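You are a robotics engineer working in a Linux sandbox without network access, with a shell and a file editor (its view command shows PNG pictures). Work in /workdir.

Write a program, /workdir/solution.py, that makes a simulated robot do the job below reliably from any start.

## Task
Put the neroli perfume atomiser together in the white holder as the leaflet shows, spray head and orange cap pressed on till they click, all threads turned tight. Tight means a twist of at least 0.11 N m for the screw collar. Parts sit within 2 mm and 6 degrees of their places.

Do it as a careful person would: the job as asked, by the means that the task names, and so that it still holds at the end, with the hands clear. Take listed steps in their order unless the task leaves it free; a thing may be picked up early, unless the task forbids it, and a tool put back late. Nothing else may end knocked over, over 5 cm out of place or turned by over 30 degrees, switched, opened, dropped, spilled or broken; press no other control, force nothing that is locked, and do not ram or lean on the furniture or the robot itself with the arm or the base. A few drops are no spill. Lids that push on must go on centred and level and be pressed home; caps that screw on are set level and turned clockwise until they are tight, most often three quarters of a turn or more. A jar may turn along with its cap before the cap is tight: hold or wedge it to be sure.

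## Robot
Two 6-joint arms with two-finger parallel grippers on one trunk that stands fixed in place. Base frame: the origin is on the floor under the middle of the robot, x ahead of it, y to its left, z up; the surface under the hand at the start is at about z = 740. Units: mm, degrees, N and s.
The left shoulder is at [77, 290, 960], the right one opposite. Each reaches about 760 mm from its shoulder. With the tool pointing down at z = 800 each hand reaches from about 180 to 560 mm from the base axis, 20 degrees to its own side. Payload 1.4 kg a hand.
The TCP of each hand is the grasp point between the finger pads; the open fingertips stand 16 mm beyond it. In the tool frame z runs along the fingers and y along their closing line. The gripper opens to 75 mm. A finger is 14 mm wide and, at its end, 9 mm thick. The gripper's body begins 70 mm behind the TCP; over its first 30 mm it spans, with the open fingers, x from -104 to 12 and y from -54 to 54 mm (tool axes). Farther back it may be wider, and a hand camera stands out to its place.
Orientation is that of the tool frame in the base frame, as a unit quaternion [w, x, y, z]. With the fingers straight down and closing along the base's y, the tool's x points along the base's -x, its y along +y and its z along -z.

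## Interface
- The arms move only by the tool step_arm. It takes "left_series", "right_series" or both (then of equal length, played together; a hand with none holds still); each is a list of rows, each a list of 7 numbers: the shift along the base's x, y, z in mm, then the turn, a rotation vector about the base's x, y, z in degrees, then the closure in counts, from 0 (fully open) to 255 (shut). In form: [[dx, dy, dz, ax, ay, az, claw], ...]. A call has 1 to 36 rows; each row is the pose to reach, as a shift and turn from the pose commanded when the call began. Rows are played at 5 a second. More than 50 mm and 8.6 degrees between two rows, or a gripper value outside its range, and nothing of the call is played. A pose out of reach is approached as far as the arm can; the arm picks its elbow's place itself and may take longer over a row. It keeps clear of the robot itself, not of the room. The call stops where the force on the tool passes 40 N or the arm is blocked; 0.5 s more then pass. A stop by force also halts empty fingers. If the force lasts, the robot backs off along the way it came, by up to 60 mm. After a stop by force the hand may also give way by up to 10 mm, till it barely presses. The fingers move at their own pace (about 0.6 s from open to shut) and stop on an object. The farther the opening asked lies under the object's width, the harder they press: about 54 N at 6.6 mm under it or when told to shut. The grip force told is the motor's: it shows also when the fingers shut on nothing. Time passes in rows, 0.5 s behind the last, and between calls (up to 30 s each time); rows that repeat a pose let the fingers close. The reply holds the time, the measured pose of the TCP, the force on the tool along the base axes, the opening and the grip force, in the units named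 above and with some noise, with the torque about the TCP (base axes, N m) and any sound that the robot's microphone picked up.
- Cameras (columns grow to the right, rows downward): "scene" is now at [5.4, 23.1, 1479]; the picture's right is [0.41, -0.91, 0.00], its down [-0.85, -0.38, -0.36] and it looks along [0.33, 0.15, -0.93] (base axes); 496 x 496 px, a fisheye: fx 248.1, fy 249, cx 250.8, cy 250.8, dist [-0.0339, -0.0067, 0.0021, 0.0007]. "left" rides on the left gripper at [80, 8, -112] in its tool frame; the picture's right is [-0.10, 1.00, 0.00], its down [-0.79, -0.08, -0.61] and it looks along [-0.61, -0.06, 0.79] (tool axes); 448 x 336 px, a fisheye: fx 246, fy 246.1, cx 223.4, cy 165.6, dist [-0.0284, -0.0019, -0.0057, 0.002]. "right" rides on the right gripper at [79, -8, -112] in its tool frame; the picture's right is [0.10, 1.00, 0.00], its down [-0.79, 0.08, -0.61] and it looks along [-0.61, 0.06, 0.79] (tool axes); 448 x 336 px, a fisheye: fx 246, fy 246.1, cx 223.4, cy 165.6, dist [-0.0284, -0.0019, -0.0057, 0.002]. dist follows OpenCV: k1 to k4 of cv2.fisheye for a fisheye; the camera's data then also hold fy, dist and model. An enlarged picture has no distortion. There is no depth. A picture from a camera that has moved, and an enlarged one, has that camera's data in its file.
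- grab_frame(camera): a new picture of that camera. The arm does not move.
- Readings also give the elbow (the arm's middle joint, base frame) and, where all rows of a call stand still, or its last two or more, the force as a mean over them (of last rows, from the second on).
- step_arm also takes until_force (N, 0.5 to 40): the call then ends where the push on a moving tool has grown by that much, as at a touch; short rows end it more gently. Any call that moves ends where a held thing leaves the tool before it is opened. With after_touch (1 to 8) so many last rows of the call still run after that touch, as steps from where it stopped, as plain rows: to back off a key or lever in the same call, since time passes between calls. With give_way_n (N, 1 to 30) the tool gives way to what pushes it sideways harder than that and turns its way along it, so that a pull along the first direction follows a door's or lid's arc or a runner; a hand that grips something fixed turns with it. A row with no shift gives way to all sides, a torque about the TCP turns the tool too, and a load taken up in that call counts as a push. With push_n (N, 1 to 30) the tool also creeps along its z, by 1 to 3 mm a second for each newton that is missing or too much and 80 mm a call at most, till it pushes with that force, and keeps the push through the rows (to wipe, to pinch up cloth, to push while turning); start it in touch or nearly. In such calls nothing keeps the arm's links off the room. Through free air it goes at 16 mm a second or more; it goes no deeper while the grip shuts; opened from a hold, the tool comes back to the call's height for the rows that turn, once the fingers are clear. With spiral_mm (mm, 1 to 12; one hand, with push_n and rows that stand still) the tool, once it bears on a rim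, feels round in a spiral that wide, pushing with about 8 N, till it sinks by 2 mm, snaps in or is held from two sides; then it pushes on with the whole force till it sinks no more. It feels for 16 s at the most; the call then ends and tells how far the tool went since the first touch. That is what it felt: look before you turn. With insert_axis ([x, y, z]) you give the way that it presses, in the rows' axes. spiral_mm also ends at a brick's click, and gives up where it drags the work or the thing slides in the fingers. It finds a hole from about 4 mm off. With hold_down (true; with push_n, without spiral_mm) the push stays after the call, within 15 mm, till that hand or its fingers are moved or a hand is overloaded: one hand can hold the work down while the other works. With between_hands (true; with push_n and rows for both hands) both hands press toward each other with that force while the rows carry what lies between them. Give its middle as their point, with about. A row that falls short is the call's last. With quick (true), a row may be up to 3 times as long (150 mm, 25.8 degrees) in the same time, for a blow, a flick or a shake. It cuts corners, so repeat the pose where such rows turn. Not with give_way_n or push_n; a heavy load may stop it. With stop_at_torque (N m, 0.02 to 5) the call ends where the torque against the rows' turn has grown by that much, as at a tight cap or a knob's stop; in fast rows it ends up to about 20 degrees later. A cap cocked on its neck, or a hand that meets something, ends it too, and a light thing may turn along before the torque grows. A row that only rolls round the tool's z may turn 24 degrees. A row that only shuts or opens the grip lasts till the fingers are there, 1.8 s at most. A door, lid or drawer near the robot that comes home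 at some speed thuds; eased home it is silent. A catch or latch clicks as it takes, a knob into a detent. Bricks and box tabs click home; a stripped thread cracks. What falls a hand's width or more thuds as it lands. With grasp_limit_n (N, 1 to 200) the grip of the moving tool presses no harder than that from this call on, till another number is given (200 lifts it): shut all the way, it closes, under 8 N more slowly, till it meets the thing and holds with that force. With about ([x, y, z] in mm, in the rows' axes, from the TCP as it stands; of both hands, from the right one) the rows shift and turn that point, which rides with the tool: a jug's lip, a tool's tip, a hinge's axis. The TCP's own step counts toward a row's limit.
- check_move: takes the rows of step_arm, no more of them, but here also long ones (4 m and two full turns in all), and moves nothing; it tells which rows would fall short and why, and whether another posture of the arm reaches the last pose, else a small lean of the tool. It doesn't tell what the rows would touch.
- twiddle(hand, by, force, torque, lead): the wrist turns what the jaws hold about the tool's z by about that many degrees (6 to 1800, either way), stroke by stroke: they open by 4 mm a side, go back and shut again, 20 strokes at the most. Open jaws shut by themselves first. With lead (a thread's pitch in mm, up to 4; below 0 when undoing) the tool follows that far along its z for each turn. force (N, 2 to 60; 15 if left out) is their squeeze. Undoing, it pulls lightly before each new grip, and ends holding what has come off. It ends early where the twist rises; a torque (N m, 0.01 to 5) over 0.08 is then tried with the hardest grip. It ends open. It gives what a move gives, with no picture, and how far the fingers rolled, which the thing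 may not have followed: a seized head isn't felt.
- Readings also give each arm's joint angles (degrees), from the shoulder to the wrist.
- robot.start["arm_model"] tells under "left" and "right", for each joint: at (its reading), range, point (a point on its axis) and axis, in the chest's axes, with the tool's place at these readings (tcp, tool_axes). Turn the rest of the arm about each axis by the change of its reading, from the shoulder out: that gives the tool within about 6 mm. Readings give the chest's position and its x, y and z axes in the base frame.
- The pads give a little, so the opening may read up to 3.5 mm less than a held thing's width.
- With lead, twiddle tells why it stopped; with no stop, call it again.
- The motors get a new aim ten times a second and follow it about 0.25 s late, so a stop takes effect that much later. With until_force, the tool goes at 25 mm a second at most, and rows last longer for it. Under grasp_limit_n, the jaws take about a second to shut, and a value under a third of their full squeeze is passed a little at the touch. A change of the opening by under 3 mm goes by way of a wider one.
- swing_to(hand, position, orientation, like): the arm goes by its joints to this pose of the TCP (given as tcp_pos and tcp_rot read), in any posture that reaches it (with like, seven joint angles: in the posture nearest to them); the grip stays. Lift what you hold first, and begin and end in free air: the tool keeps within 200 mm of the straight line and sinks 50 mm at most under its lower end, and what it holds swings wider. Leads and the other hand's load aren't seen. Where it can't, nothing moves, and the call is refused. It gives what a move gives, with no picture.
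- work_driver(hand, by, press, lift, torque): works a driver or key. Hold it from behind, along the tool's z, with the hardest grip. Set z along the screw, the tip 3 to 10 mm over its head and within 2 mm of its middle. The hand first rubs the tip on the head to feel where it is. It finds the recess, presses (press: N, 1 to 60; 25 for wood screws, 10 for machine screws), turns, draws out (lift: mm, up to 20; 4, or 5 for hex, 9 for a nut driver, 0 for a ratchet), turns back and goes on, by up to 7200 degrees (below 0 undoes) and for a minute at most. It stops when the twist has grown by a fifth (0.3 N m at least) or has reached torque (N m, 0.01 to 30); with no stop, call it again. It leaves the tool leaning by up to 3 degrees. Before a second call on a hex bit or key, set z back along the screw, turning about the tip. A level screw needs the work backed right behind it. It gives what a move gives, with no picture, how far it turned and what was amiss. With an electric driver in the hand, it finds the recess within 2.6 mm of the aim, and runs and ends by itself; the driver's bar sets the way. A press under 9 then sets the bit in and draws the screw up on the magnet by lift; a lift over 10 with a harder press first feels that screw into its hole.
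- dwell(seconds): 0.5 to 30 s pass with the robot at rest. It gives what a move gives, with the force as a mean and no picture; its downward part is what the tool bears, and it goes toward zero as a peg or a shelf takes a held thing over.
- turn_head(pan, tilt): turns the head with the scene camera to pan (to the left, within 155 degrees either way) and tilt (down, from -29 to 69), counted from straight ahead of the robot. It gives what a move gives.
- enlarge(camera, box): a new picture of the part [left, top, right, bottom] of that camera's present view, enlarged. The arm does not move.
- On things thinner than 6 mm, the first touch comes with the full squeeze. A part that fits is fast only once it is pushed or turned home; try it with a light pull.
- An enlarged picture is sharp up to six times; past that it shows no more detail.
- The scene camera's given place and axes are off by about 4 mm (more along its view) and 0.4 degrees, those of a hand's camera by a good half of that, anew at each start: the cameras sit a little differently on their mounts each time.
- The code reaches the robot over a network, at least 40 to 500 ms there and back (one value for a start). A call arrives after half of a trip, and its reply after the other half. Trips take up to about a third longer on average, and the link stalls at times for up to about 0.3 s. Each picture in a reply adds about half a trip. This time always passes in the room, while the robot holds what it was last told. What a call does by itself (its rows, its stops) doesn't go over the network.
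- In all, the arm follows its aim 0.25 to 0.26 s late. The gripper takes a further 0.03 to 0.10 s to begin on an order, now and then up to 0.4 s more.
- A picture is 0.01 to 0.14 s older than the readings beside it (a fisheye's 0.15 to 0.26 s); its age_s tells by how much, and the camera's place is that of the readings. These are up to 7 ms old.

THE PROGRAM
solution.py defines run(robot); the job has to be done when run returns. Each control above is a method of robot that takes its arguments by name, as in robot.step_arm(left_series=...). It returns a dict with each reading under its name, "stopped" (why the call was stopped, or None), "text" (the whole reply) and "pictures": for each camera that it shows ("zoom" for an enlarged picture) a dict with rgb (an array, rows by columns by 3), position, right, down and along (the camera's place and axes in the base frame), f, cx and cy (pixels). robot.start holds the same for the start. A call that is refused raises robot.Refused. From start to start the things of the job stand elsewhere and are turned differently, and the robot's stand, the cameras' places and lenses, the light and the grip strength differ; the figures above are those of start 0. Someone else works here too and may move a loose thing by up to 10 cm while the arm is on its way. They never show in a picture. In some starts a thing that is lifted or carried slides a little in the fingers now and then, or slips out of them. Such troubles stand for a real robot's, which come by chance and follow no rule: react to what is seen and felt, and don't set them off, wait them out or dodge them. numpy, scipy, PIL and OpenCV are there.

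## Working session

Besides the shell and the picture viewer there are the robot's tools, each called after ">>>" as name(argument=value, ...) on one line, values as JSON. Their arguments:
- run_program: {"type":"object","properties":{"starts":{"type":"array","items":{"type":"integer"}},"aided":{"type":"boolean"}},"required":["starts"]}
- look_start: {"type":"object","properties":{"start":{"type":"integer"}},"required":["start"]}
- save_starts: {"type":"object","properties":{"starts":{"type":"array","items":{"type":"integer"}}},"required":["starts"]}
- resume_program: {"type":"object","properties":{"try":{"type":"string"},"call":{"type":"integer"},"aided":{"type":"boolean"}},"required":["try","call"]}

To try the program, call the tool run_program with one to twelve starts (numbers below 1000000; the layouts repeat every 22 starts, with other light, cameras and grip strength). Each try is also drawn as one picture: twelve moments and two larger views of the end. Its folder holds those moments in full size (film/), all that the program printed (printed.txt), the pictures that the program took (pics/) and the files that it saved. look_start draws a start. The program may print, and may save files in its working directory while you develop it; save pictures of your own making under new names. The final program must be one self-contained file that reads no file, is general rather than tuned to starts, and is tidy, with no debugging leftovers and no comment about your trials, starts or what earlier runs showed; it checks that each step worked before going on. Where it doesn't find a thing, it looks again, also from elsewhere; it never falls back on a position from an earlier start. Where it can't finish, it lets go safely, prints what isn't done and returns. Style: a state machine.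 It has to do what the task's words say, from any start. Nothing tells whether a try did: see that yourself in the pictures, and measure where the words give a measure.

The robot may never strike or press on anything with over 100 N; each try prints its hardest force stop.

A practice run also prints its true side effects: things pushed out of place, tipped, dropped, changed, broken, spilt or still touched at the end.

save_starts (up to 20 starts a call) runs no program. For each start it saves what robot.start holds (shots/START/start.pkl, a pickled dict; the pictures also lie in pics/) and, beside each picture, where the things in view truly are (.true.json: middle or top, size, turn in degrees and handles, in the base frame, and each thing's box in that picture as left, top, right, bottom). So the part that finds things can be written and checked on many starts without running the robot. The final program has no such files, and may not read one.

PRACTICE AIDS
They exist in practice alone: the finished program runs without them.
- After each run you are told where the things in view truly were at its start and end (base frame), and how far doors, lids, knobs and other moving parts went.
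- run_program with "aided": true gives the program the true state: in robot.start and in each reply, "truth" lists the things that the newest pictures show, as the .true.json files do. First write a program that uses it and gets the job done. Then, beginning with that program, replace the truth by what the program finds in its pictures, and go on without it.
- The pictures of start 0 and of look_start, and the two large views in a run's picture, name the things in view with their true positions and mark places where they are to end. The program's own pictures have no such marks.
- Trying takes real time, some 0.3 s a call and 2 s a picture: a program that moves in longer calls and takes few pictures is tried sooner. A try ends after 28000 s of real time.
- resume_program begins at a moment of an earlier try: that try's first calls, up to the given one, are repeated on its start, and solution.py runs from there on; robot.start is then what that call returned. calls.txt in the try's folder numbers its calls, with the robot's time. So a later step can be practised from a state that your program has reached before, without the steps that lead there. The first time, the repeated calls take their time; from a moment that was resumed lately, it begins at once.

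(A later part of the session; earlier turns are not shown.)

```bash
cd /workdir; cat src/a_geom.py src/b_vision.py src/c_arm.py src/d_parts.py
```

```text
import collections
import functools
import itertools

import cv2
import numpy as np
from scipy.ndimage import maximum_filter, uniform_filter1d
from scipy.spatial import ConvexHull
from scipy.spatial.transform import Rotation

# ---------------------------------------------------------------- geometry

X, Y, Z = np.eye(3)
TABLE_Z = 740.0


def unit(v):
    v = np.asarray(v, float)
    return v / np.linalg.norm(v, axis=-1, keepdims=True)


def turn(vector):
    """Rotation matrix of a rotation vector in degrees."""
    return Rotation.from_rotvec(np.radians(vector)).as_matrix()


def turn_vector(matrix):
    return np.degrees(Rotation.from_matrix(matrix[:3, :3]).as_rotvec())


def turn_between(a, b):
    """The shortest rotation that takes direction a to direction b."""
    a, b = unit(a), unit(b)
    axis = np.cross(a, b)
    size = np.linalg.norm(axis)
    return np.eye(3) if size < 1e-9 else turn(axis / size * np.degrees(np.arctan2(size, a @ b)))


def angle_between(a, b):
    return np.degrees(np.arccos(np.clip(unit(a) @ unit(b), -1, 1)))


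def wrap(angle, period=360.0):
    return (angle + period / 2) % period - period / 2


def pose(place=(0, 0, 0), rotation=None):
    result = np.eye(4)
    result[:3, 3] = place
    if rotation is not None:
        result[:3, :3] = rotation[:3, :3]
    return result


def upright(place, yaw=0.0):
    return pose(place, turn(Z * yaw))


def heading(vector):
    return np.degrees(np.arctan2(vector[1], vector[0]))


def inverse(frame):
    return pose(-frame[:3, :3].T @ frame[:3, 3], frame[:3, :3].T)


def carry(frame, points):
    return np.asarray(points, float) @ frame[:3, :3].T + frame[:3, 3]


def twist(six):
    """The pose made of a shift (mm) and a rotation vector (degrees)."""
    return pose(six[:3], turn(six[3:]))


def twist_of(frame):
    return np.r_[frame[:3, 3], turn_vector(frame)]


def about(point, rotation):
    point = np.asarray(point, float)
    return pose(point - rotation @ point, rotation)


def adjoint(frame):
    """Takes a small shift and turn, given in the axes that this frame is given in, to the frame's own axes."""
    back = frame[:3, :3].T
    return np.block([[back, back @ np.radians(np.cross(np.eye(3), frame[:3, 3])).T], [np.zeros((3, 3)), back]])


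def raised(frame, height):
    return pose(Z * height) @ frame


def tilt_of(frame):
    return angle_between(frame[:3, 2], Z)


def stands(frame):
    return tilt_of(frame) < 20


def lies(frame):
    return 20 <= tilt_of(frame) <= 160


def facing(frame):
    """The heading of a lying thing's axis, or else of its long side."""
    return heading(frame[:3, 2 if lies(frame) else 0])


# ---------------------------------------------------------------- pictures and edge fitting

class Picture:
    """A picture with its camera. Points are given in the camera's frame."""

    def __init__(self, data):
        self.rgb = np.asarray(data["rgb"]).astype(np.float32)
        self.height, self.width = self.rgb.shape[:2]
        axes = np.array([data["right"], data["down"], data["along"]], float).T
        self.pose = pose(data["position"], Rotation.from_matrix(axes).as_matrix())
        self.focal = np.array([data["f"], data.get("fy", data["f"])], float)
        self.centre = np.array([data["cx"], data["cy"]], float)
        self.dist = np.array(data["dist"], float) if data.get("model") == "fisheye" else None
        self.smooth = cv2.GaussianBlur(self.rgb, (0, 0), 0.8)
        self.level = cv2.GaussianBlur(self.rgb, (0, 0), 3.0) + 14.0
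        self.fields = {}

    def field(self, blur):
        """Edge directions as doubled angles, with a length that saturates at clear edges."""
        if blur not in self.fields:
            gx, gy = (cv2.Sobel(self.smooth, -1, *order) / 8 / self.level for order in ((1, 0), (0, 1)))
            xx, yy, diagonal = contrast(gx) ** 2, contrast(gy) ** 2, contrast(gx + gy) ** 2
            doubled = np.dstack([xx - yy, diagonal - xx - yy]) / (xx + yy + 0.02 ** 2)[..., None]
            self.fields[blur] = cv2.GaussianBlur(doubled.astype(np.float32), (0, 0), blur)
        return self.fields[blur]

    def project(self, points):
        points = np.asarray(points, float)
        if self.dist is None:
            flat = points[..., :2] / np.maximum(points[..., 2:], 1e-3)
        else:
            radius = np.maximum(np.linalg.norm(points[..., :2], axis=-1, keepdims=True), 1e-9)
            angle = np.arctan2(radius, points[..., 2:])
            flat = points[..., :2] / radius * angle * np.polyval(np.r_[self.dist[::-1], 1], angle ** 2)
        return flat * self.focal + self.centre

    def rays(self, pixels):
        """Directions through pixels of an enlarged (undistorted) picture."""
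        flat = (np.asarray(pixels, float) - self.centre) / self.focal
        return unit(np.concatenate([flat, np.ones_like(flat[..., :1])], axis=-1))

    def holds(self, pixels, margin=3):
        return ((pixels >= margin) & (pixels <= np.array([self.width, self.height]) - 1 - margin)).all(axis=-1)

    def pixels_of(self, base_points):
        return self.project(carry(inverse(self.pose), base_points))

    def on_level(self, pixels, z):
        """Where the rays through these pixels meet the height z, in the base frame."""
        rays = self.rays(pixels) @ self.pose[:3, :3].T
        return self.pose[:3, 3] + rays * (z - self.pose[2, 3]) / rays[..., 2:]

    @staticmethod
    def sample(image, pixels):
        pixels = np.asarray(pixels, np.float32)
        return cv2.remap(image, pixels[..., 0], pixels[..., 1], cv2.INTER_LINEAR, borderMode=cv2.BORDER_REPLICATE)


class Shape:
    """A rigid thing as straight edges, rounded blocks, and rings and walls about its z axis; its solids hide edges.

    Borders are straight edges that run anticlockwise round a whiter patch.
    """

    def __init__(self, borders=(), lines=(), rounded=(), rings=(), walls=(), boxes=(), drums=(), hulls=()):
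        self.lines = [(np.array(a, float), np.array(b, float)) for a, b in (*borders, *lines)]
        self.border_count = len(borders)
        self.rounded, self.rings, self.walls, self.drums = list(rounded), list(rings), list(walls), list(drums)
        self.hulls = list(hulls)
        for low, high in boxes:
            self.hulls.append(np.c_[np.r_[np.eye(3), -np.eye(3)], np.r_[-np.array(high), low]])

    def edges(self, eye, step):
        """Points, directions and edge numbers of all edges, seen from the eye."""
        lines = list(self.lines)
        for low, high, radius in self.rounded:
            middle, core = np.add(low, high) / 2, np.subtract(high, low) / 2 - radius
            for out in map(np.array, itertools.product((-1, 0, 1), repeat=3)):
                if np.abs(out).sum() == 2:
                    along = core * (out == 0)
                    normal = unit(np.cross(along, eye - middle - out * core))
                    normal *= np.sign(normal @ out)
                    if (normal * out >= 0).all():
                        point = middle + out * core + radius * normal
                        lines.append((point - along, point + along))
        reach = np.hypot(eye[0], eye[1])
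        for low, high, radius in self.walls:
            if reach > radius:
                for side in (-1, 1):
                    angle = np.arctan2(eye[1], eye[0]) + side * np.arccos(radius / reach)
                    foot = radius * np.array([np.cos(angle), np.sin(angle), 0])
                    lines.append((foot + low * Z, foot + high * Z))
        points, directions = [], []
        for a, b in lines:
            count = max(2, int(np.linalg.norm(b - a) / step))
            points.append(a + np.outer((np.arange(count) + 0.5) / count, b - a))
            directions.append(np.tile(unit(b - a), (count, 1)))
        for height, radius in self.rings:
            angle = np.linspace(0, 2 * np.pi, max(12, int(2 * np.pi * radius / step)), endpoint=False)
            points.append(np.c_[radius * np.cos(angle), radius * np.sin(angle), np.full_like(angle, height)])
            directions.append(np.c_[-np.sin(angle), np.cos(angle), 0 * angle])
        numbers = np.concatenate([np.full(len(p), k) for k, p in enumerate(points)])
        return np.concatenate(points), np.concatenate(directions), numbers

    def hides(self, eye, points, grow):
        """Which of the points lie behind this thing's solids, each grown by so many mm."""
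        hidden = np.zeros(len(points), bool)
        way = points - eye + 1e-9
        for planes in self.hulls:
            speed = way @ planes[:, :3].T
            meet = (grow - planes[:, 3] - planes[:, :3] @ eye) / speed
            enter = np.where(speed < 0, meet, 0).max(axis=1)
            leave = np.where(speed > 0, meet, 1).min(axis=1)
            hidden |= np.maximum(enter, 0) < np.minimum(leave, 1)
        for low, high, radius in self.drums:
            a = (way[:, :2] ** 2).sum(axis=1)
            b = way[:, :2] @ eye[:2]
            root = np.sqrt(np.maximum(b * b - a * (eye[:2] @ eye[:2] - (radius + grow) ** 2), 0))
            ends = (np.array([[low - grow], [high + grow]]) - eye[2]) / way[:, 2]
            enter = np.maximum((-b - root) / a, ends.min(axis=0))
            leave = np.minimum((-b + root) / a, ends.max(axis=0))
            hidden |= np.maximum(enter, 0) < np.minimum(leave, 1)
        return hidden


def rectangle(half_x, half_y, z):
    corners = [(half_x, half_y, z), (-half_x, half_y, z), (-half_x, -half_y, z), (half_x, -half_y, z)]
    return [(corners[k], corners[(k + 1) % 4]) for k in range(4)]


def posts(half_x, half_y, low, high):
    return [((x, y, low), (x, y, high)) for x in (-half_x, half_x) for y in (-half_y, half_y)]


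def visible_edges(picture, shape, frame, blockers=(), spacing=3.0):
    """The shape's edge points that the picture shows, with their pixels, normals and edge numbers."""
    eye = inverse(frame)[:3, 3]
    points, directions, numbers = shape.edges(eye, spacing * np.linalg.norm(eye) / picture.focal[0])
    seen = carry(frame, points)
    pixels = picture.project(seen)
    along = picture.project(carry(frame, points + 0.05 * directions)) - pixels
    keep = picture.holds(pixels) & (seen[:, 2] > 10) & ~shape.hides(eye, points, -0.06)
    for other, other_frame, grow in blockers:
        back = inverse(other_frame)
        keep &= ~other.hides(back[:3, 3], carry(back, seen), grow)
    normals = unit(np.c_[along[:, 1], -along[:, 0]] + 1e-12)
    return points[keep], pixels[keep], normals[keep], numbers[keep]


def contrast(change):
    """Size of a relative change of colour; a change of hue counts more than one of shade."""
    shade = change.mean(axis=-1)
    return np.sqrt(shade ** 2 + 3.0 * ((change - shade[..., None]) ** 2).sum(axis=-1))


def edge_profiles(picture, shape, pixels, normals, numbers, reach):
    """Edge strength across each edge point, in steps of half a pixel, averaged along the edge."""
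    offsets = np.arange(-2 * reach - 2, 2 * reach + 3) / 2
    grid = pixels[:, None] + normals[:, None] * offsets[None, :, None]
    colours = picture.sample(picture.smooth, grid)
    change = (colours[:, 2:] - colours[:, :-2]) / picture.sample(picture.level, grid)[:, 1:-1]
    runs = np.flatnonzero((np.diff(numbers) != 0) | (np.linalg.norm(np.diff(pixels, axis=0), axis=1) > 8)) + 1
    change = np.concatenate([uniform_filter1d(part, 3, axis=0, mode="nearest") for part in np.split(change, runs)])
    wrong_way = (numbers < shape.border_count)[:, None] & (change[..., 2] < 0)
    return offsets[1:-1], np.where(wrong_way, 0, contrast(change))


def match_edges(picture, shape, pixels, normals, numbers, reach):
    """Offset of the likeliest edge from each point, and a weight for it."""
    offsets, strength = edge_profiles(picture, shape, pixels, normals, numbers, reach)
    before, middle, after = strength[:, :-2], strength[:, 1:-1], strength[:, 2:]
    worth = np.where((middle >= before) & (middle > after), middle / (middle + 0.05), 0)
    best = (worth * np.exp(-(offsets[1:-1] / (reach + 1)) ** 2)).argmax(axis=1)
    row = np.arange(len(best))
    a, b, c = before[row, best], middle[row, best], after[row, best]
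    fine = np.clip(0.5 * (c - a) / np.maximum(2 * b - a - c, 1e-6), -0.5, 0.5)
    weight = np.where(worth[row, best] > 0, b ** 2 / (b ** 2 + 0.025 ** 2), 0)
    return offsets[1:-1][best] + 0.5 * fine, weight


class Fit:
    """A shape's pose in a camera's frame, the share of its edges found there, and the pose's information."""

    def __init__(self, frame, support=0.0, count=0, information=None):
        self.frame, self.support, self.count, self.information = frame, support, count, information


def fit_shape(pictures, shape, frame, prior, blockers=(), reaches=(8, 5, 3, 2, 2)):
    """Fit a shape to the edges in pictures from one place; prior(frame) gives residuals in sigmas."""
    nudges = [twist(step) for step in np.eye(6) * 1e-3]
    damping = np.diag([1e-6] * 5 + [1e-6 if shape.lines else 1e6])
    result = Fit(frame)
    for reach in reaches:
        sets = []
        for picture in pictures:
            points, pixels, normals, numbers = visible_edges(picture, shape, frame, blockers)
            if len(points) > 3:
                offsets, weight = match_edges(picture, shape, pixels, normals, numbers, reach)
                sets.append((picture, points, pixels + normals * offsets[:, None], normals, weight))
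        if not sets:
            return Fit(frame)
        found = np.concatenate([entry[4] for entry in sets])

        def misses(candidate):
            return np.concatenate([((picture.project(carry(candidate, points)) - targets) * normals).sum(axis=1)
                                   for picture, points, targets, normals, _ in sets])

        for _ in range(4):
            miss, pull = misses(frame), prior(frame)
            slope = np.array([misses(frame @ nudge) - miss for nudge in nudges]).T * 1e3
            slope[:, 5] *= bool(shape.lines)
            pull_slope = np.array([prior(frame @ nudge) - pull for nudge in nudges]).T * 1e3
            weight = found / (1 + (miss / (0.3 * reach)) ** 2) ** 2 / max(1.0, found.sum() / 30)
            information = slope.T @ (slope * weight[:, None])
            step = np.linalg.solve(information + pull_slope.T @ pull_slope + damping,
                                   -slope.T @ (weight * miss) - pull_slope.T @ pull)
            frame = frame @ twist(step)
        support = float((found * (np.abs(misses(frame)) < 1.0)).mean())
        result = Fit(frame, support, len(found), information)
    return result


def near(frame, spread):
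    """A prior that keeps a pose near this one, with a covariance in its own axes (mm and degrees)."""
    back, scale = inverse(frame), np.linalg.inv(np.linalg.cholesky(spread))
    return lambda candidate: scale @ twist_of(back @ candidate)


def variances(*sigmas):
    return np.diag(np.square(sigmas, dtype=float))


def search_shape(picture, shape, frames, window, blockers=(), count=4, blur=1.5):
    """Slide the shape, in each of these poses, across the picture by up to window mm; the best poses first."""
    found = []
    field = picture.field(blur)
    for frame in frames:
        points, pixels, normals, _ = visible_edges(picture, shape, frame, blockers, spacing=2.0)
        if len(points) < 8:
            continue
        middle = carry(frame, points.mean(axis=0))
        span = int(window * picture.focal[0] / np.linalg.norm(middle)) + 1
        cells = np.round(pixels).astype(int)
        low, high = cells.min(axis=0), cells.max(axis=0) + 1
        template = np.zeros((*(high - low)[::-1], 2), np.float32)
        template[cells[:, 1] - low[1], cells[:, 0] - low[0]] = np.c_[
            normals[:, 0] ** 2 - normals[:, 1] ** 2, 2 * normals[:, 0] * normals[:, 1]]
        padded = cv2.copyMakeBorder(field, span, span, span, span, cv2.BORDER_CONSTANT)
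        score = cv2.matchTemplate(padded[low[1]:high[1] + 2 * span, low[0]:high[0] + 2 * span], template, cv2.TM_CCORR)
        score /= len(points)
        peaks = np.argwhere(score == maximum_filter(score, 9))
        for row, column in peaks[np.argsort(-score[peaks[:, 0], peaks[:, 1]])[:count]]:
            ray = picture.rays(picture.project(middle) + (column - span, row - span))
            found.append((score[row, column], pose(ray * np.linalg.norm(middle) - middle) @ frame))
    found.sort(key=lambda entry: -entry[0])
    return [frame for _, frame in found[:count]]


# ---------------------------------------------------------------- the arm's geometry

SIDES = {"left": 1, "right": -1}
UPPER_ARM, FOREARM, WRIST_LINK, HAND_LENGTH, TCP_OFFSET = 264.0, 252.2, 74.0, 166.3, 44.0
FOREARM_KINK = 13.76
# The plate that the arms stand on, with the margin that they keep from it.
PLATE_FRONT, PLATE_HALF_WIDTH, PLATE_TOP = 182.0, 450.0, 866.0
FINGERS_DOWN = np.diag([-1.0, 1.0, -1.0])


def arm_base(side):
    return np.array([60.0, 300.0 * SIDES[side], 960.0])


def hand_axes(yaw, lean=0.0):
    """Fingers down with the camera on the near side, leaning away from it by lean degrees."""
    return turn(Z * yaw) @ turn(-Y * lean) @ FINGERS_DOWN


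def posture(side, tool):
    """The arm's joints for a tool pose: their points and axes, and the room left to the nearest limit."""
    base = arm_base(side)
    x_axis, z_axis = tool[:3, 0], tool[:3, 2]
    wrist = tool[:3, 3] - HAND_LENGTH * z_axis - TCP_OFFSET * x_axis
    out = unit((wrist - base) * (1, 1, 0))
    across = np.cross(Z, out)
    link = unit(z_axis - (z_axis @ across) * across + 1e-9)
    shoulder, hinge = base + 20 * out, wrist - WRIST_LINK * link
    span = np.linalg.norm(hinge - shoulder)
    bend = np.arccos(np.clip((span ** 2 - UPPER_ARM ** 2 - FOREARM ** 2) / (2 * UPPER_ARM * FOREARM), -1, 1))
    upper = (np.arctan2((hinge - shoulder) @ out, (hinge - shoulder)[2])
             - np.arctan2(FOREARM * np.sin(bend), UPPER_ARM + FOREARM * np.cos(bend)))
    elbow = shoulder + UPPER_ARM * (np.sin(upper) * out + np.cos(upper) * Z)
    swivel = np.cross(across, link)
    pitch = wrap(np.degrees(np.arctan2(link @ out, link[2]) - upper - bend) - FOREARM_KINK)
    sideways = np.degrees(np.arcsin(np.clip(z_axis @ across, -1, 1)))
    roll = np.degrees(np.arctan2(np.cross(swivel, x_axis) @ z_axis, swivel @ x_axis))
    room = min(UPPER_ARM + FOREARM - span, span - 120, 2 * (88 - abs(pitch)), 88 - abs(sideways), 112 - abs(roll))
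    return (np.array([base, shoulder, elbow, hinge, wrist, wrist]),
            np.array([Z, across, across, across, swivel, z_axis]), room)


def eased(side, tool, then=lambda tool: tool):
    """The pose that follows from this one, tipped to or from the arm's base and drawn in as far as the arm needs."""
    out = unit((tool[:3, 3] - arm_base(side)) * (1, 1, 0))
    options = []
    for tip, pull in sorted(itertools.product(range(-36, 37, 6), range(0, 121, 12)), key=lambda pair: np.hypot(2 * pair[0], pair[1])):
        tipped = about(tool[:3, 3], turn(np.cross(out, Z) * tip)) @ tool
        if not tip or angle_between(tipped[:3, 2], -Z) < 50:
            options.append(pose(-pull * out) @ then(tipped))
            if posture(side, options[-1])[2] > 10:
                break
    return max(options, key=lambda option: posture(side, option)[2])


def way_up(side, tool, height):
    """Two poses that lead up from this one: straight as far as the arm reaches, and then eased to the full height."""
    straight = itertools.takewhile(lambda rise: posture(side, raised(tool, rise))[2] > 4, np.linspace(0, height, 9))
    rise = max(straight, default=0)
    return [raised(tool, rise), raised(tool, rise) if rise == height else eased(side, raised(tool, height))]


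def arm_blocks(side, tool):
    """Convex blocks that hold the arm's links and its hand, as their corners."""
    cube = 60 * np.array(list(itertools.product((-1, 1), repeat=3)))
    points = [arm_base(side) - 80 * Z, *posture(side, tool)[0][1:5], *carry(tool, [(-50, 0, -80), (50, 0, -100), (0, 0, -25)])]
    return [np.r_[a + cube, b + cube] for a, b in zip(points, points[1:])]


def joint_effects(side, tool):
    """Shift (mm) and turn (degrees) of the tool for one degree of each joint, as columns."""
    points, axes, _ = posture(side, tool)
    return np.r_[np.radians(np.cross(axes, tool[:3, 3] - points)).T, axes.T]


def with_joints_turned(side, tool, angles):
    points, axes, _ = posture(side, tool)
    for point, axis, angle in zip(points[::-1], axes[::-1], angles[::-1]):
        tool = about(point, turn(axis * angle)) @ tool
    return tool


def joint_turns(joints, start, end):
    """The turns of the joints, with these effects, that lead from one pose to another nearby."""
    change = np.r_[end[:3, 3] - start[:3, 3], turn_vector(end[:3, :3] @ start[:3, :3].T)]
    return np.linalg.solve(joints.T @ joints + 0.01 * np.eye(6), joints.T @ change)
# ---------------------------------------------------------------- the things, measured in mm

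def hull_planes(points):
    return np.unique(ConvexHull(points).equations.round(6), axis=0)


def label_lines(half_width, y, low, high):
    x = np.copysign(half_width, y)
    corners = [(x, y, low), (-x, y, low), (-x, y, high), (x, y, high)]
    return [(corners[k], corners[(k + 1) % 4]) for k in range(4)]


class Thing:
    """A thing's shape, its origin's height over the table, and its half size and span of heights from there."""

    def __init__(self, name, shape, foot, half_size, span, period=None):
        self.name, self.shape, self.foot = name, shape, foot
        self.half_size, self.span, self.period = half_size, span, period
        self.middle = Z * np.mean(span)

    def corners(self):
        x, y = self.half_size
        if self.period:
            outline = [(x, y), (-x, y), (-x, -y), (x, -y)]
        else:
            outline = [(x * np.cos(a), x * np.sin(a)) for a in np.radians(np.arange(0, 360, 30))]
        return np.array([(u, v, z) for z in self.span for u, v in outline])

    def levels(self, place):
        """The heights of its lowest and its highest point."""
        heights = carry(place, self.corners())[:, 2]
        return heights.min(), heights.max()

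    def resting(self, rotation, spot, level=TABLE_Z):
        """Its pose, turned like this, with its middle over the spot and its lowest point on that level."""
        place = pose(np.r_[spot[:2], 0] - rotation @ self.middle, rotation)
        return raised(place, level - self.levels(place)[0])


class Part(Thing):
    """A thing that the hands take.

    The fingertips grip it tip_height over its origin, with its axis pad_depth behind them; when it has fallen over,
    they grip it at hold along its axis. The other heights are those of its origin over the holder: where it clears
    the work, where it enters a close fit, under which it has entered that, and where it sits.
    """

    def __init__(self, *thing, grip_width, tip_height, pad_depth, hold, squeeze, clear=0, entry=0, caught=0, seat=0):
        super().__init__(*thing)
        self.grip_width, self.tip_height, self.pad_depth = grip_width, tip_height, pad_depth
        self.hold, self.squeeze = hold, squeeze
        self.clear, self.entry, self.caught, self.seat = clear, entry, caught, seat


HOLDER = Thing("white holder", Shape(
    lines=rectangle(42, 34.1, 0) + rectangle(24.5, 17.4, 0) + posts(42, 34.1, -27.4, 0) + rectangle(42, 34.1, -27.4),
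    boxes=[((-42, -34.1, -27.4), (42, 34.1, 0)), ((-64, -11, -27.4), (64, 11, -23.4))]), 27.4, (42, 34), (-27.4, 0), 180)
STAND = Part("pump stand", Shape(
    lines=rectangle(32, 16, 82) + rectangle(32, 16, 72) + rectangle(32, 32, 4),
    boxes=[((-32, -16, 72), (32, 16, 82)), ((-30, -15, 0), (-24, 15, 82)), ((24, -15, 0), (30, 15, 82))]),
    0, (32, 16), (0, 82), 180, grip_width=32, tip_height=70, pad_depth=7, hold=70, squeeze=25)
FLASK = Part("flask", Shape(
    borders=label_lines(15.3, -15.1, 29.6, 52.5) + label_lines(15.3, 15.1, 29.6, 52.5),
    rounded=[((-22.1, -15, -1.1), (22.1, 15, 66), 3.7)], rings=[(80.9, 8.5), (80.9, 6.7)], walls=[(67, 80, 8.65)],
    boxes=[((-20.8, -13.7, 0.3), (20.8, 13.7, 64.7)), ((-18, -15, 4), (18, 15, 61))], drums=[(64, 80.9, 8.45)]),
    0, (22, 15), (0, 81), 180,
    grip_width=44, tip_height=33, pad_depth=14, hold=42, squeeze=35, clear=0, entry=0, caught=-15, seat=-20)
PUMP = Part("pump", Shape(
    rings=[(0.6, 8), (12.4, 5.85), (18.5, 1.75), (-69, 1.2)],
    walls=[(1.5, 12, 6.05), (13, 18.3, 1.95), (-14, -1, 4.7), (-68, -23, 1.2)],
    drums=[(0.5, 0.6, 8), (0, 12.4, 5.85), (0, 18.5, 1.75), (-15, 0, 4.7), (-69, 0, 1.2)]), 82, (8, 8), (-69, 19),
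    grip_width=12, tip_height=4.5, pad_depth=4.5, hold=9, squeeze=30, clear=130, entry=78, caught=65, seat=61)
COLLAR = Part("collar", Shape(
    rings=[(0, 14.2), (1.5, 14.2), (15.4, 11.6), (15.4, 6.6)], walls=[(2, 15.4, 11.6)],
    drums=[(0, 1.5, 14.2), (0, 15.4, 11.6)]), 0, (14, 14), (0, 15.4),
    grip_width=23, tip_height=6.5, pad_depth=4.5, hold=10, squeeze=28, clear=80, entry=66, caught=61, seat=51)
HEAD = Part("spray head", Shape(
    rings=[(0, 7.1), (13.6, 6.85)], walls=[(0, 13, 7.1)], drums=[(0, 13.6, 6.85), (0, 13, 7.1)]), 0, (7, 7), (0, 14),
    grip_width=14, tip_height=4, pad_depth=5, hold=10, squeeze=40, clear=80, entry=80, caught=81, seat=75)
CAP = Part("orange cap", Shape(
    rings=[(0, 15.05), (0, 12.3), (42.9, 14.7)], walls=[(0, 42, 15.05)], drums=[(0, 42.9, 14.7), (0, 42, 15.05)]),
    0, (15, 15), (0, 43.2),
    grip_width=30, tip_height=18, pad_depth=12, hold=25, squeeze=40, clear=89, entry=66.5, caught=60, seat=52.5)
PARTS = [FLASK, PUMP, COLLAR, HEAD, CAP]

# A finger in the tool frame, by levels: z, its far edge's x, its thickness. Its near edge runs straight.
FINGER_LEVELS = [(16.0, -7.7, 3.2), (-11.4, -32.4, 8.0), (-33.1, -52.0, 17.1), (-62.0, -100.0, 28.0)]
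FINGER_NEAR_X, FINGER_TIP_Z = 5.7, 16.0


def finger_solid(sign):
    corners = [[(x, sign * y, z) for x in (far, FINGER_NEAR_X) for y in (0.4, thick)] for z, far, thick in FINGER_LEVELS]
    return Shape(hulls=[hull_planes(a + b) for a, b in zip(corners, corners[1:])])


FINGER_SOLIDS = {sign: finger_solid(sign) for sign in (-1, 1)}


def finger_outline(width):
    """The outline of the open fingers as the hand's camera sees it."""
    lines = []
    for sign in (-1, 1):
        def at(x, out, z):
            return x, sign * (width / 2 + out), z
        lines += [(at(5.67, 3.46, 14.48), at(5.67, 8.05, -11.43)), (at(5.67, 8.05, -11.43), at(5.67, 17.12, -33.14)),
                  (at(5.67, 1.00, 15.98), at(5.67, 2.85, 15.98)), (at(4.65, 0.48, 15.98), at(-7.74, 0.48, 15.98)),
                  (at(-9.59, 0.48, 13.93), at(-44.61, 2.51, -24.98))]
    return Shape(lines=lines)


@functools.lru_cache(maxsize=None)
def hand_points(width):
    """Points on the outside of the fingers, the palm and the camera, in the tool frame."""
    points = []
    heights, far_edges, thicknesses = np.array(FINGER_LEVELS[::-1]).T
    for z in np.r_[np.arange(16, -33, -4), np.arange(-35, -63, -3), -72]:
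        far, thick = np.interp(z, heights, far_edges), max(np.interp(z, heights, thicknesses), 8)
        for x in np.linspace(far, FINGER_NEAR_X, int((FINGER_NEAR_X - far) / 14) + 2):
            points += [(x, sign * (width / 2 + out), z) for sign in (-1, 1) for out in (0, thick)]
    points += [(x, y, z) for x in np.linspace(-104, 12, 8) for y in np.linspace(-43, 43, 7) for z in (-70, -85, -100)]
    points += [(x, 0, -118) for x in (20, 35, 50, 65)]
    points += [(x, y, z) for x, z in ((70, -120), (88, -106), (102, -124)) for y in (-20, -7, 7, 20)]
    return np.array(points, float)
```

```bash
cd /workdir; cat src/e_survey.py
```

```text
# ---------------------------------------------------------------- finding things on the table

CELL = 2.0
GRID = np.dstack(np.meshgrid(np.arange(140, 900, CELL), np.arange(-820, 820, CELL), indexing="ij"))


def cell_of(points):
    cells = np.round((np.asarray(points)[..., :2] - GRID[0, 0]) / CELL).astype(int)
    return np.clip(cells, 0, np.array(GRID.shape[:2]) - 1)


def disc(radius):
    size = 2 * int(round(radius)) + 1
    return cv2.getStructuringElement(cv2.MORPH_ELLIPSE, (size, size))


def colour_classes(picture):
    """Masks of the colours that matter, judged against the wood of the table in the same picture."""
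    logs = np.log(picture.smooth + 4)
    red, yellow, light = logs[..., 0] - logs[..., 1], logs[..., 1] - logs[..., 2], logs.mean(axis=2)
    woody = (red + yellow > 0.2) & (red < 0.3) & (yellow < 0.5)
    if woody.mean() < 0.02:
        woody = np.ones_like(woody)
    red, yellow = red - np.median(red[woody]), yellow - np.median(yellow[woody])
    wood = (red + yellow > -0.28) & (red < 0.1) & (yellow < 0.2) & (light > np.median(light[woody]) - 0.9)
    weight = wood.astype(np.float32) + 1e-3
    light = light - cv2.blur(light * weight, (151, 151)) / cv2.blur(weight, (151, 151))
    neutral = (red + yellow < -0.3) & (red > -0.3)
    return {"wood": wood & (light > -0.75),
            HOLDER: neutral & (light > -0.1),
            PUMP: neutral & (light > -0.15),
            STAND: neutral & (light < -0.25),
            FLASK: (red > 0.08) & (red < 0.42) & (yellow > -0.25) & (yellow < 0.15) & (light > -1.0),
            COLLAR: (yellow > 0.2) & (yellow > 1.6 * red),
            HEAD: (light < -0.8) & (red < 0.15),
            CAP: (red > 0.27) & (yellow > 0.08) & (yellow < 0.6)}


def silhouette(picture, points):
    """The mask that these base-frame points enclose in the picture."""
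    mask = np.zeros((picture.height, picture.width), np.uint8)
    pixels = np.clip(picture.pixels_of(points), -4000, 4000)
    return cv2.fillConvexPoly(mask, cv2.convexHull(pixels.round().astype(np.int32)), 1)


def nearness(spots, around):
    """How likely a part is to lie there, when it is expected somewhere round a point."""
    return np.clip((620 - np.linalg.norm(spots - around[:2], axis=-1)) / 320, 0, 1)


class Survey:
    """Wide pictures of the table, laid onto a grid of it."""

    # For each thing: the height of its colour's middle, the radius it fills, and the ring around that is free of it.
    BLOBS = {HOLDER: (27, 34, 60, 76), FLASK: (42, 18, 42, 56), PUMP: (90, 5, 12, 17),
             COLLAR: (9, 12, 22, 30), HEAD: (7, 6, 13, 19), CAP: (22, 14, 32, 42)}

    def __init__(self, pictures):
        self.pictures = pictures
        self.classes = [colour_classes(picture) for picture in pictures]
        self.laid = {}

    def lay(self, masks, z):
        """Mean of the pictures' masks on the level z, and where any picture shows that level."""
        total, seen = np.zeros((2, *GRID.shape[:2]), np.float32)
        for picture, mask in zip(self.pictures, masks):
            corners = GRID[[0, -1, -1, 0], [0, 0, -1, -1]].mean(axis=0) + 100 * np.array([(0, 0), (1, 0), (1, 1), (0, 1)])
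            rays = carry(inverse(picture.pose), np.c_[corners, np.full(4, z)])
            lens = np.array([[picture.focal[0], 0, picture.centre[0]], [0, picture.focal[1], picture.centre[1]], Z])
            warp = lens @ np.linalg.lstsq(np.c_[((corners - GRID[0, 0]) / CELL)[:, ::-1], np.ones(4)], rays, rcond=None)[0].T
            both = cv2.warpPerspective(np.dstack([mask, np.ones_like(mask)]).astype(np.float32), warp, GRID.shape[1::-1],
                                       flags=cv2.INTER_LINEAR | cv2.WARP_INVERSE_MAP)
            total, seen = total + both[..., 0], seen + both[..., 1]
        return total / np.maximum(seen, 1e-3), seen > 0.5

    def share(self, colour, z, inner, outer):
        """How much of the ring between two radii around each cell has this colour."""
        ring = disc(outer / CELL).astype(np.float32)
        if inner:
            hole = disc(inner / CELL)
            ring -= np.pad(hole, (len(ring) - len(hole)) // 2)
        if (colour, z) not in self.laid:
            self.laid[colour, z] = self.lay([masks[colour] for masks in self.classes], z)[0]
        return cv2.filter2D(self.laid[colour, z], -1, ring / ring.sum())

    def candidates(self, thing, around=None, fallen=False, count=4):
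        """Places where the colours suit the thing, the likeliest first."""
        height, radius, inner, outer = self.BLOBS[thing]
        z = TABLE_Z + (min(height, thing.half_size[1] + 5) if fallen else height)
        score = self.share(thing, z, 0, radius) * np.clip(1 - 1.7 * self.share(thing, z, inner, outer), 0, 1)
        if thing is PUMP and not fallen:
            score *= np.clip(2 * self.share(STAND, z, inner, outer), 0, 1)
        score *= np.clip(5 * self.share("wood", z, inner, 80 if thing is PUMP else outer + 15), 0, 1)
        score *= np.min([np.linalg.norm(GRID - arm_base(side)[:2], axis=2) for side in SIDES], axis=0) < 790
        if around is not None:
            score *= nearness(GRID, around)
        score = cv2.GaussianBlur(score, (0, 0), max(radius / 4 / CELL, 0.7))
        peaks = np.argwhere((score == maximum_filter(score, int(2 * inner / CELL))) & (score > 0.08))
        peaks = peaks[np.argsort(-score[peaks[:, 0], peaks[:, 1]])[:count]]
        return [np.r_[GRID[row, column], z] for row, column in peaks]

    def heights(self, known, hands):
        """A map of how high other things than the known ones may stand, by how much of the wood they hide."""
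        blocks = [carry(place, block) for thing, place in known.items() for block in blocks_of(thing)]
        blocks += [block for hand in hands for block in arm_blocks(hand.side, hand.reading)]
        masks = []
        for picture, classes in zip(self.pictures, self.classes):
            mask = (~classes["wood"]).astype(np.uint8)
            for points in blocks:
                mask[cv2.dilate(silhouette(picture, points), disc(4)) > 0] = 0
            masks.append(cv2.morphologyEx(cv2.morphologyEx(mask, cv2.MORPH_CLOSE, disc(2)), cv2.MORPH_OPEN, disc(3)))
        heights = np.full(GRID.shape[:2], TABLE_Z, np.float32)
        standing = np.ones(GRID.shape[:2], bool)
        for z in TABLE_Z + np.arange(0, 170, 6):
            standing &= self.lay(masks, z)[0] > 0.5
            heights[standing] = z + 6
        heights[standing] = TABLE_Z + 300
        wood = cv2.morphologyEx((self.share("wood", TABLE_Z, 0, 20) > 0.9).astype(np.uint8), cv2.MORPH_OPEN, disc(8))
        table = cv2.fillConvexPoly(np.zeros_like(wood), cv2.convexHull(cv2.findNonZero(wood)), 1)
        heights[(table == 0) & (np.linalg.norm(GRID, axis=2) < 550)] = TABLE_Z
        heights[(GRID[..., 0] < PLATE_FRONT) & (np.abs(GRID[..., 1]) < PLATE_HALF_WIDTH)] = PLATE_TOP
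        return heights

    def bare_spots(self):
        """Spots of the table with nothing but wood round them."""
        return GRID[::20, ::20][self.share("wood", TABLE_Z, 0, 45)[::20, ::20] > 0.97]


def blocks_of(thing):
    """Convex blocks that hold the thing, as their corners."""
    def block(x, y, low, high):
        return np.array([(u, v, z) for u in (-x, x) for v in (-y, y) for z in (low, high)])
    extra = {HOLDER: [block(64, 11, -27.4, -21)], STAND: [block(32, 32, 0, 5), block(32, 16, 0, 82)]}
    return extra.get(thing, []) + ([] if thing is STAND else [thing.corners()])


def doubt_of(place, *sigmas):
    """The covariance, in a thing's own axes, of shifts along and turns about the base's axes."""
    back = np.kron(np.eye(2), place[:3, :3].T)
    return back @ variances(*sigmas) @ back.T


def upright_turns(thing):
    return [turn(Z * yaw) for yaw in (np.arange(0, thing.period, 5) if thing.period else [0])]


def fallen_turns(part):
    """The ways in which a part can lie on its side or stand on its head."""
    sides = [turn(Z * yaw) @ turn(Y * 90) @ turn(Z * roll)
             for yaw in range(0, 180 if part in (HEAD, CAP) else 360, 10) for roll in ((0, 90) if part.period else (0,))]
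    return sides + ([turn(Y * 180)] if part is COLLAR else [])


def on_ray(picture, thing, rotation, point, known):
    """The thing at rest on the table or the holder, turned like this, with its middle seen at this point."""
    eye, height = picture.pose[:3, 3], carry(thing.resting(rotation, point, 0), thing.middle)[2]
    for level in ([known[HOLDER][2, 3]] if HOLDER in known and lies(pose(0 * Z, rotation)) else []) + [TABLE_Z]:
        spot = eye + (point - eye) * (level + height - eye[2]) / (point[2] - eye[2])
        if level == TABLE_Z or (np.abs(carry(inverse(known[HOLDER]), spot)[:2]) < HOLDER.half_size).all():
            return thing.resting(rotation, spot, level)


def colour_share(picture, colours, thing, place):
    """How much of the thing's colour hereabouts lies within its outline."""
    corners = thing.corners()
    outline = silhouette(picture, carry(place, corners)) > 0
    nearby = silhouette(picture, carry(place, corners + 8 * np.sign(corners - thing.middle))) > 0
    return (colours & outline).sum() / max((colours & nearby).sum(), 0.15 * outline.sum(), 1)


def right_way_round(picture, part, place):
    """The cap's pose, turned end for end if the end in view says so: its open end shows a dark hole."""
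    eye = carry(inverse(place), picture.pose[:3, 3]) - part.middle
    if part is not CAP or abs(eye[2]) - part.middle[2] < 0.1 * np.linalg.norm(eye):
        return place
    end, across = part.middle * (1 + np.sign(eye[2])), unit(np.cross(eye, Z))
    hole, rim = (np.median(picture.sample(picture.smooth[..., 0], picture.pixels_of(carry(place, end + np.outer(steps, across)))[None]))
                 for steps in (np.linspace(-8, 8, 9), np.array([-14.0, -13.6, -13.2, 13.2, 13.6, 14.0])))
    return place if (hole < 0.75 * rim) == (eye[2] < 0) else place @ about(part.middle, turn(Y * 180))


def locate(picture, thing, middle, known, window=12.0, fallen=False):
    """Fit the thing, at rest near the blob's middle; its base-frame pose and how sure that is."""
    to_camera, eye = inverse(picture.pose), picture.pose[:3, 3]
    blockers = [(other.shape, to_camera @ place, 1.0) for other, place in known.items() if other is not thing]
    if fallen:
        guesses = [on_ray(picture, thing, rotation, middle, known) for rotation in fallen_turns(thing)]
    else:
        guesses = [pose((*middle[:2], TABLE_Z + thing.foot), rotation) for rotation in upright_turns(thing)]
    colours = colour_classes(picture)[thing]
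    best = (None, 0.0)
    for frame in search_shape(picture, thing.shape, [to_camera @ guess for guess in guesses], window, blockers, count=8):
        guess = min(guesses, key=lambda other: np.abs((to_camera @ other - frame)[:3, :3]).sum())
        lean = 6 if lies(guess) else 0.4
        prior = near(to_camera @ guess, doubt_of(guess, 30, 30, 8, lean, lean, 15))
        fit = fit_shape([picture], thing.shape, frame, prior, blockers, (4, 3, 2, 2))
        place = picture.pose @ fit.frame
        worth = fit.support * (1.0 if thing in (PUMP, STAND) and not fallen else colour_share(picture, colours, thing, place))
        if worth > best[1]:
            if not fallen:
                place = upright(place[:3, 3], heading(place[:3, 0]))
            ray = unit(place[:3, 3] - eye)
            best = (pose(ray * (thing.levels(guess)[0] - thing.levels(place)[0]) / ray[2]) @ place, worth)
    return best


def locate_part(picture, part, middle, known, fallen):
    """The poses of the part and of the stand it hangs in, if any, and how sure they are."""
    window = 22 if part in (FLASK, PUMP) else 12
    options = [({}, 0.0)]
    if part is PUMP:
        stand, stand_worth = locate(picture, STAND, middle, known)
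        if stand_worth > 0.5:
            place, worth = locate(picture, PUMP, stand[:3, 3], {**known, STAND: stand}, 2)
            options.append(({STAND: stand, PUMP: place}, min(stand_worth, worth)))
        middle = carry(on_ray(picture, part, turn(Y * 90), middle, known), part.middle)
    for toppled in [False] * (part is not PUMP) + [True] * fallen:
        spot = carry(on_ray(picture, part, np.eye(3), middle, known), part.middle) if part is not PUMP else middle
        place, worth = locate(picture, part, spot, known, window * (2 if part is PUMP else 1), toppled)
        if place is not None:
            options.append(({part: right_way_round(picture, part, place) if fallen else place}, worth))
    return max(options, key=lambda option: option[1])


class Lookout:
    """The camera in the robot's head."""

    def __init__(self, robot):
        self.robot, self.lens = robot, Picture(robot.start["pictures"]["scene"])

    def face(self, point):
        tilt = np.degrees(np.arctan2(1485 - point[2], np.hypot(*point[:2]) - 25))
        self.robot.turn_head(pan=float(heading(point)), tilt=float(min(tilt, 68)))

    def picture(self, offset, half):
        middle = np.clip(self.lens.centre + offset, half, self.lens.width - half)
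        box = [int(value) for value in (*(middle - half), *(middle + half))]
        picture = Picture(self.robot.enlarge(camera="scene", box=box)["pictures"]["zoom"])
        self.lens.pose = picture.pose
        return picture

    def close_up(self, point):
        return self.picture(self.lens.pixels_of(point) - self.lens.centre, 42)

    def find_holder(self):
        pictures = []
        for pan in (-40, 40, 0):
            self.robot.turn_head(pan=pan, tilt=56)
            pictures.append(self.picture(0, 85))
        best = (None, 0.55)
        for middle in Survey(pictures).candidates(HOLDER, count=6):
            self.face(middle)
            best = max(best, locate(self.picture(0, 42), HOLDER, middle, {}, 16), key=lambda found: found[1])
            if best[1] > 0.7:
                break
        return best[0]

    def overview(self):
        return Survey([self.picture(np.array([right, down]), 62) for right in (-58, 58) for down in (-58, 58)])
```

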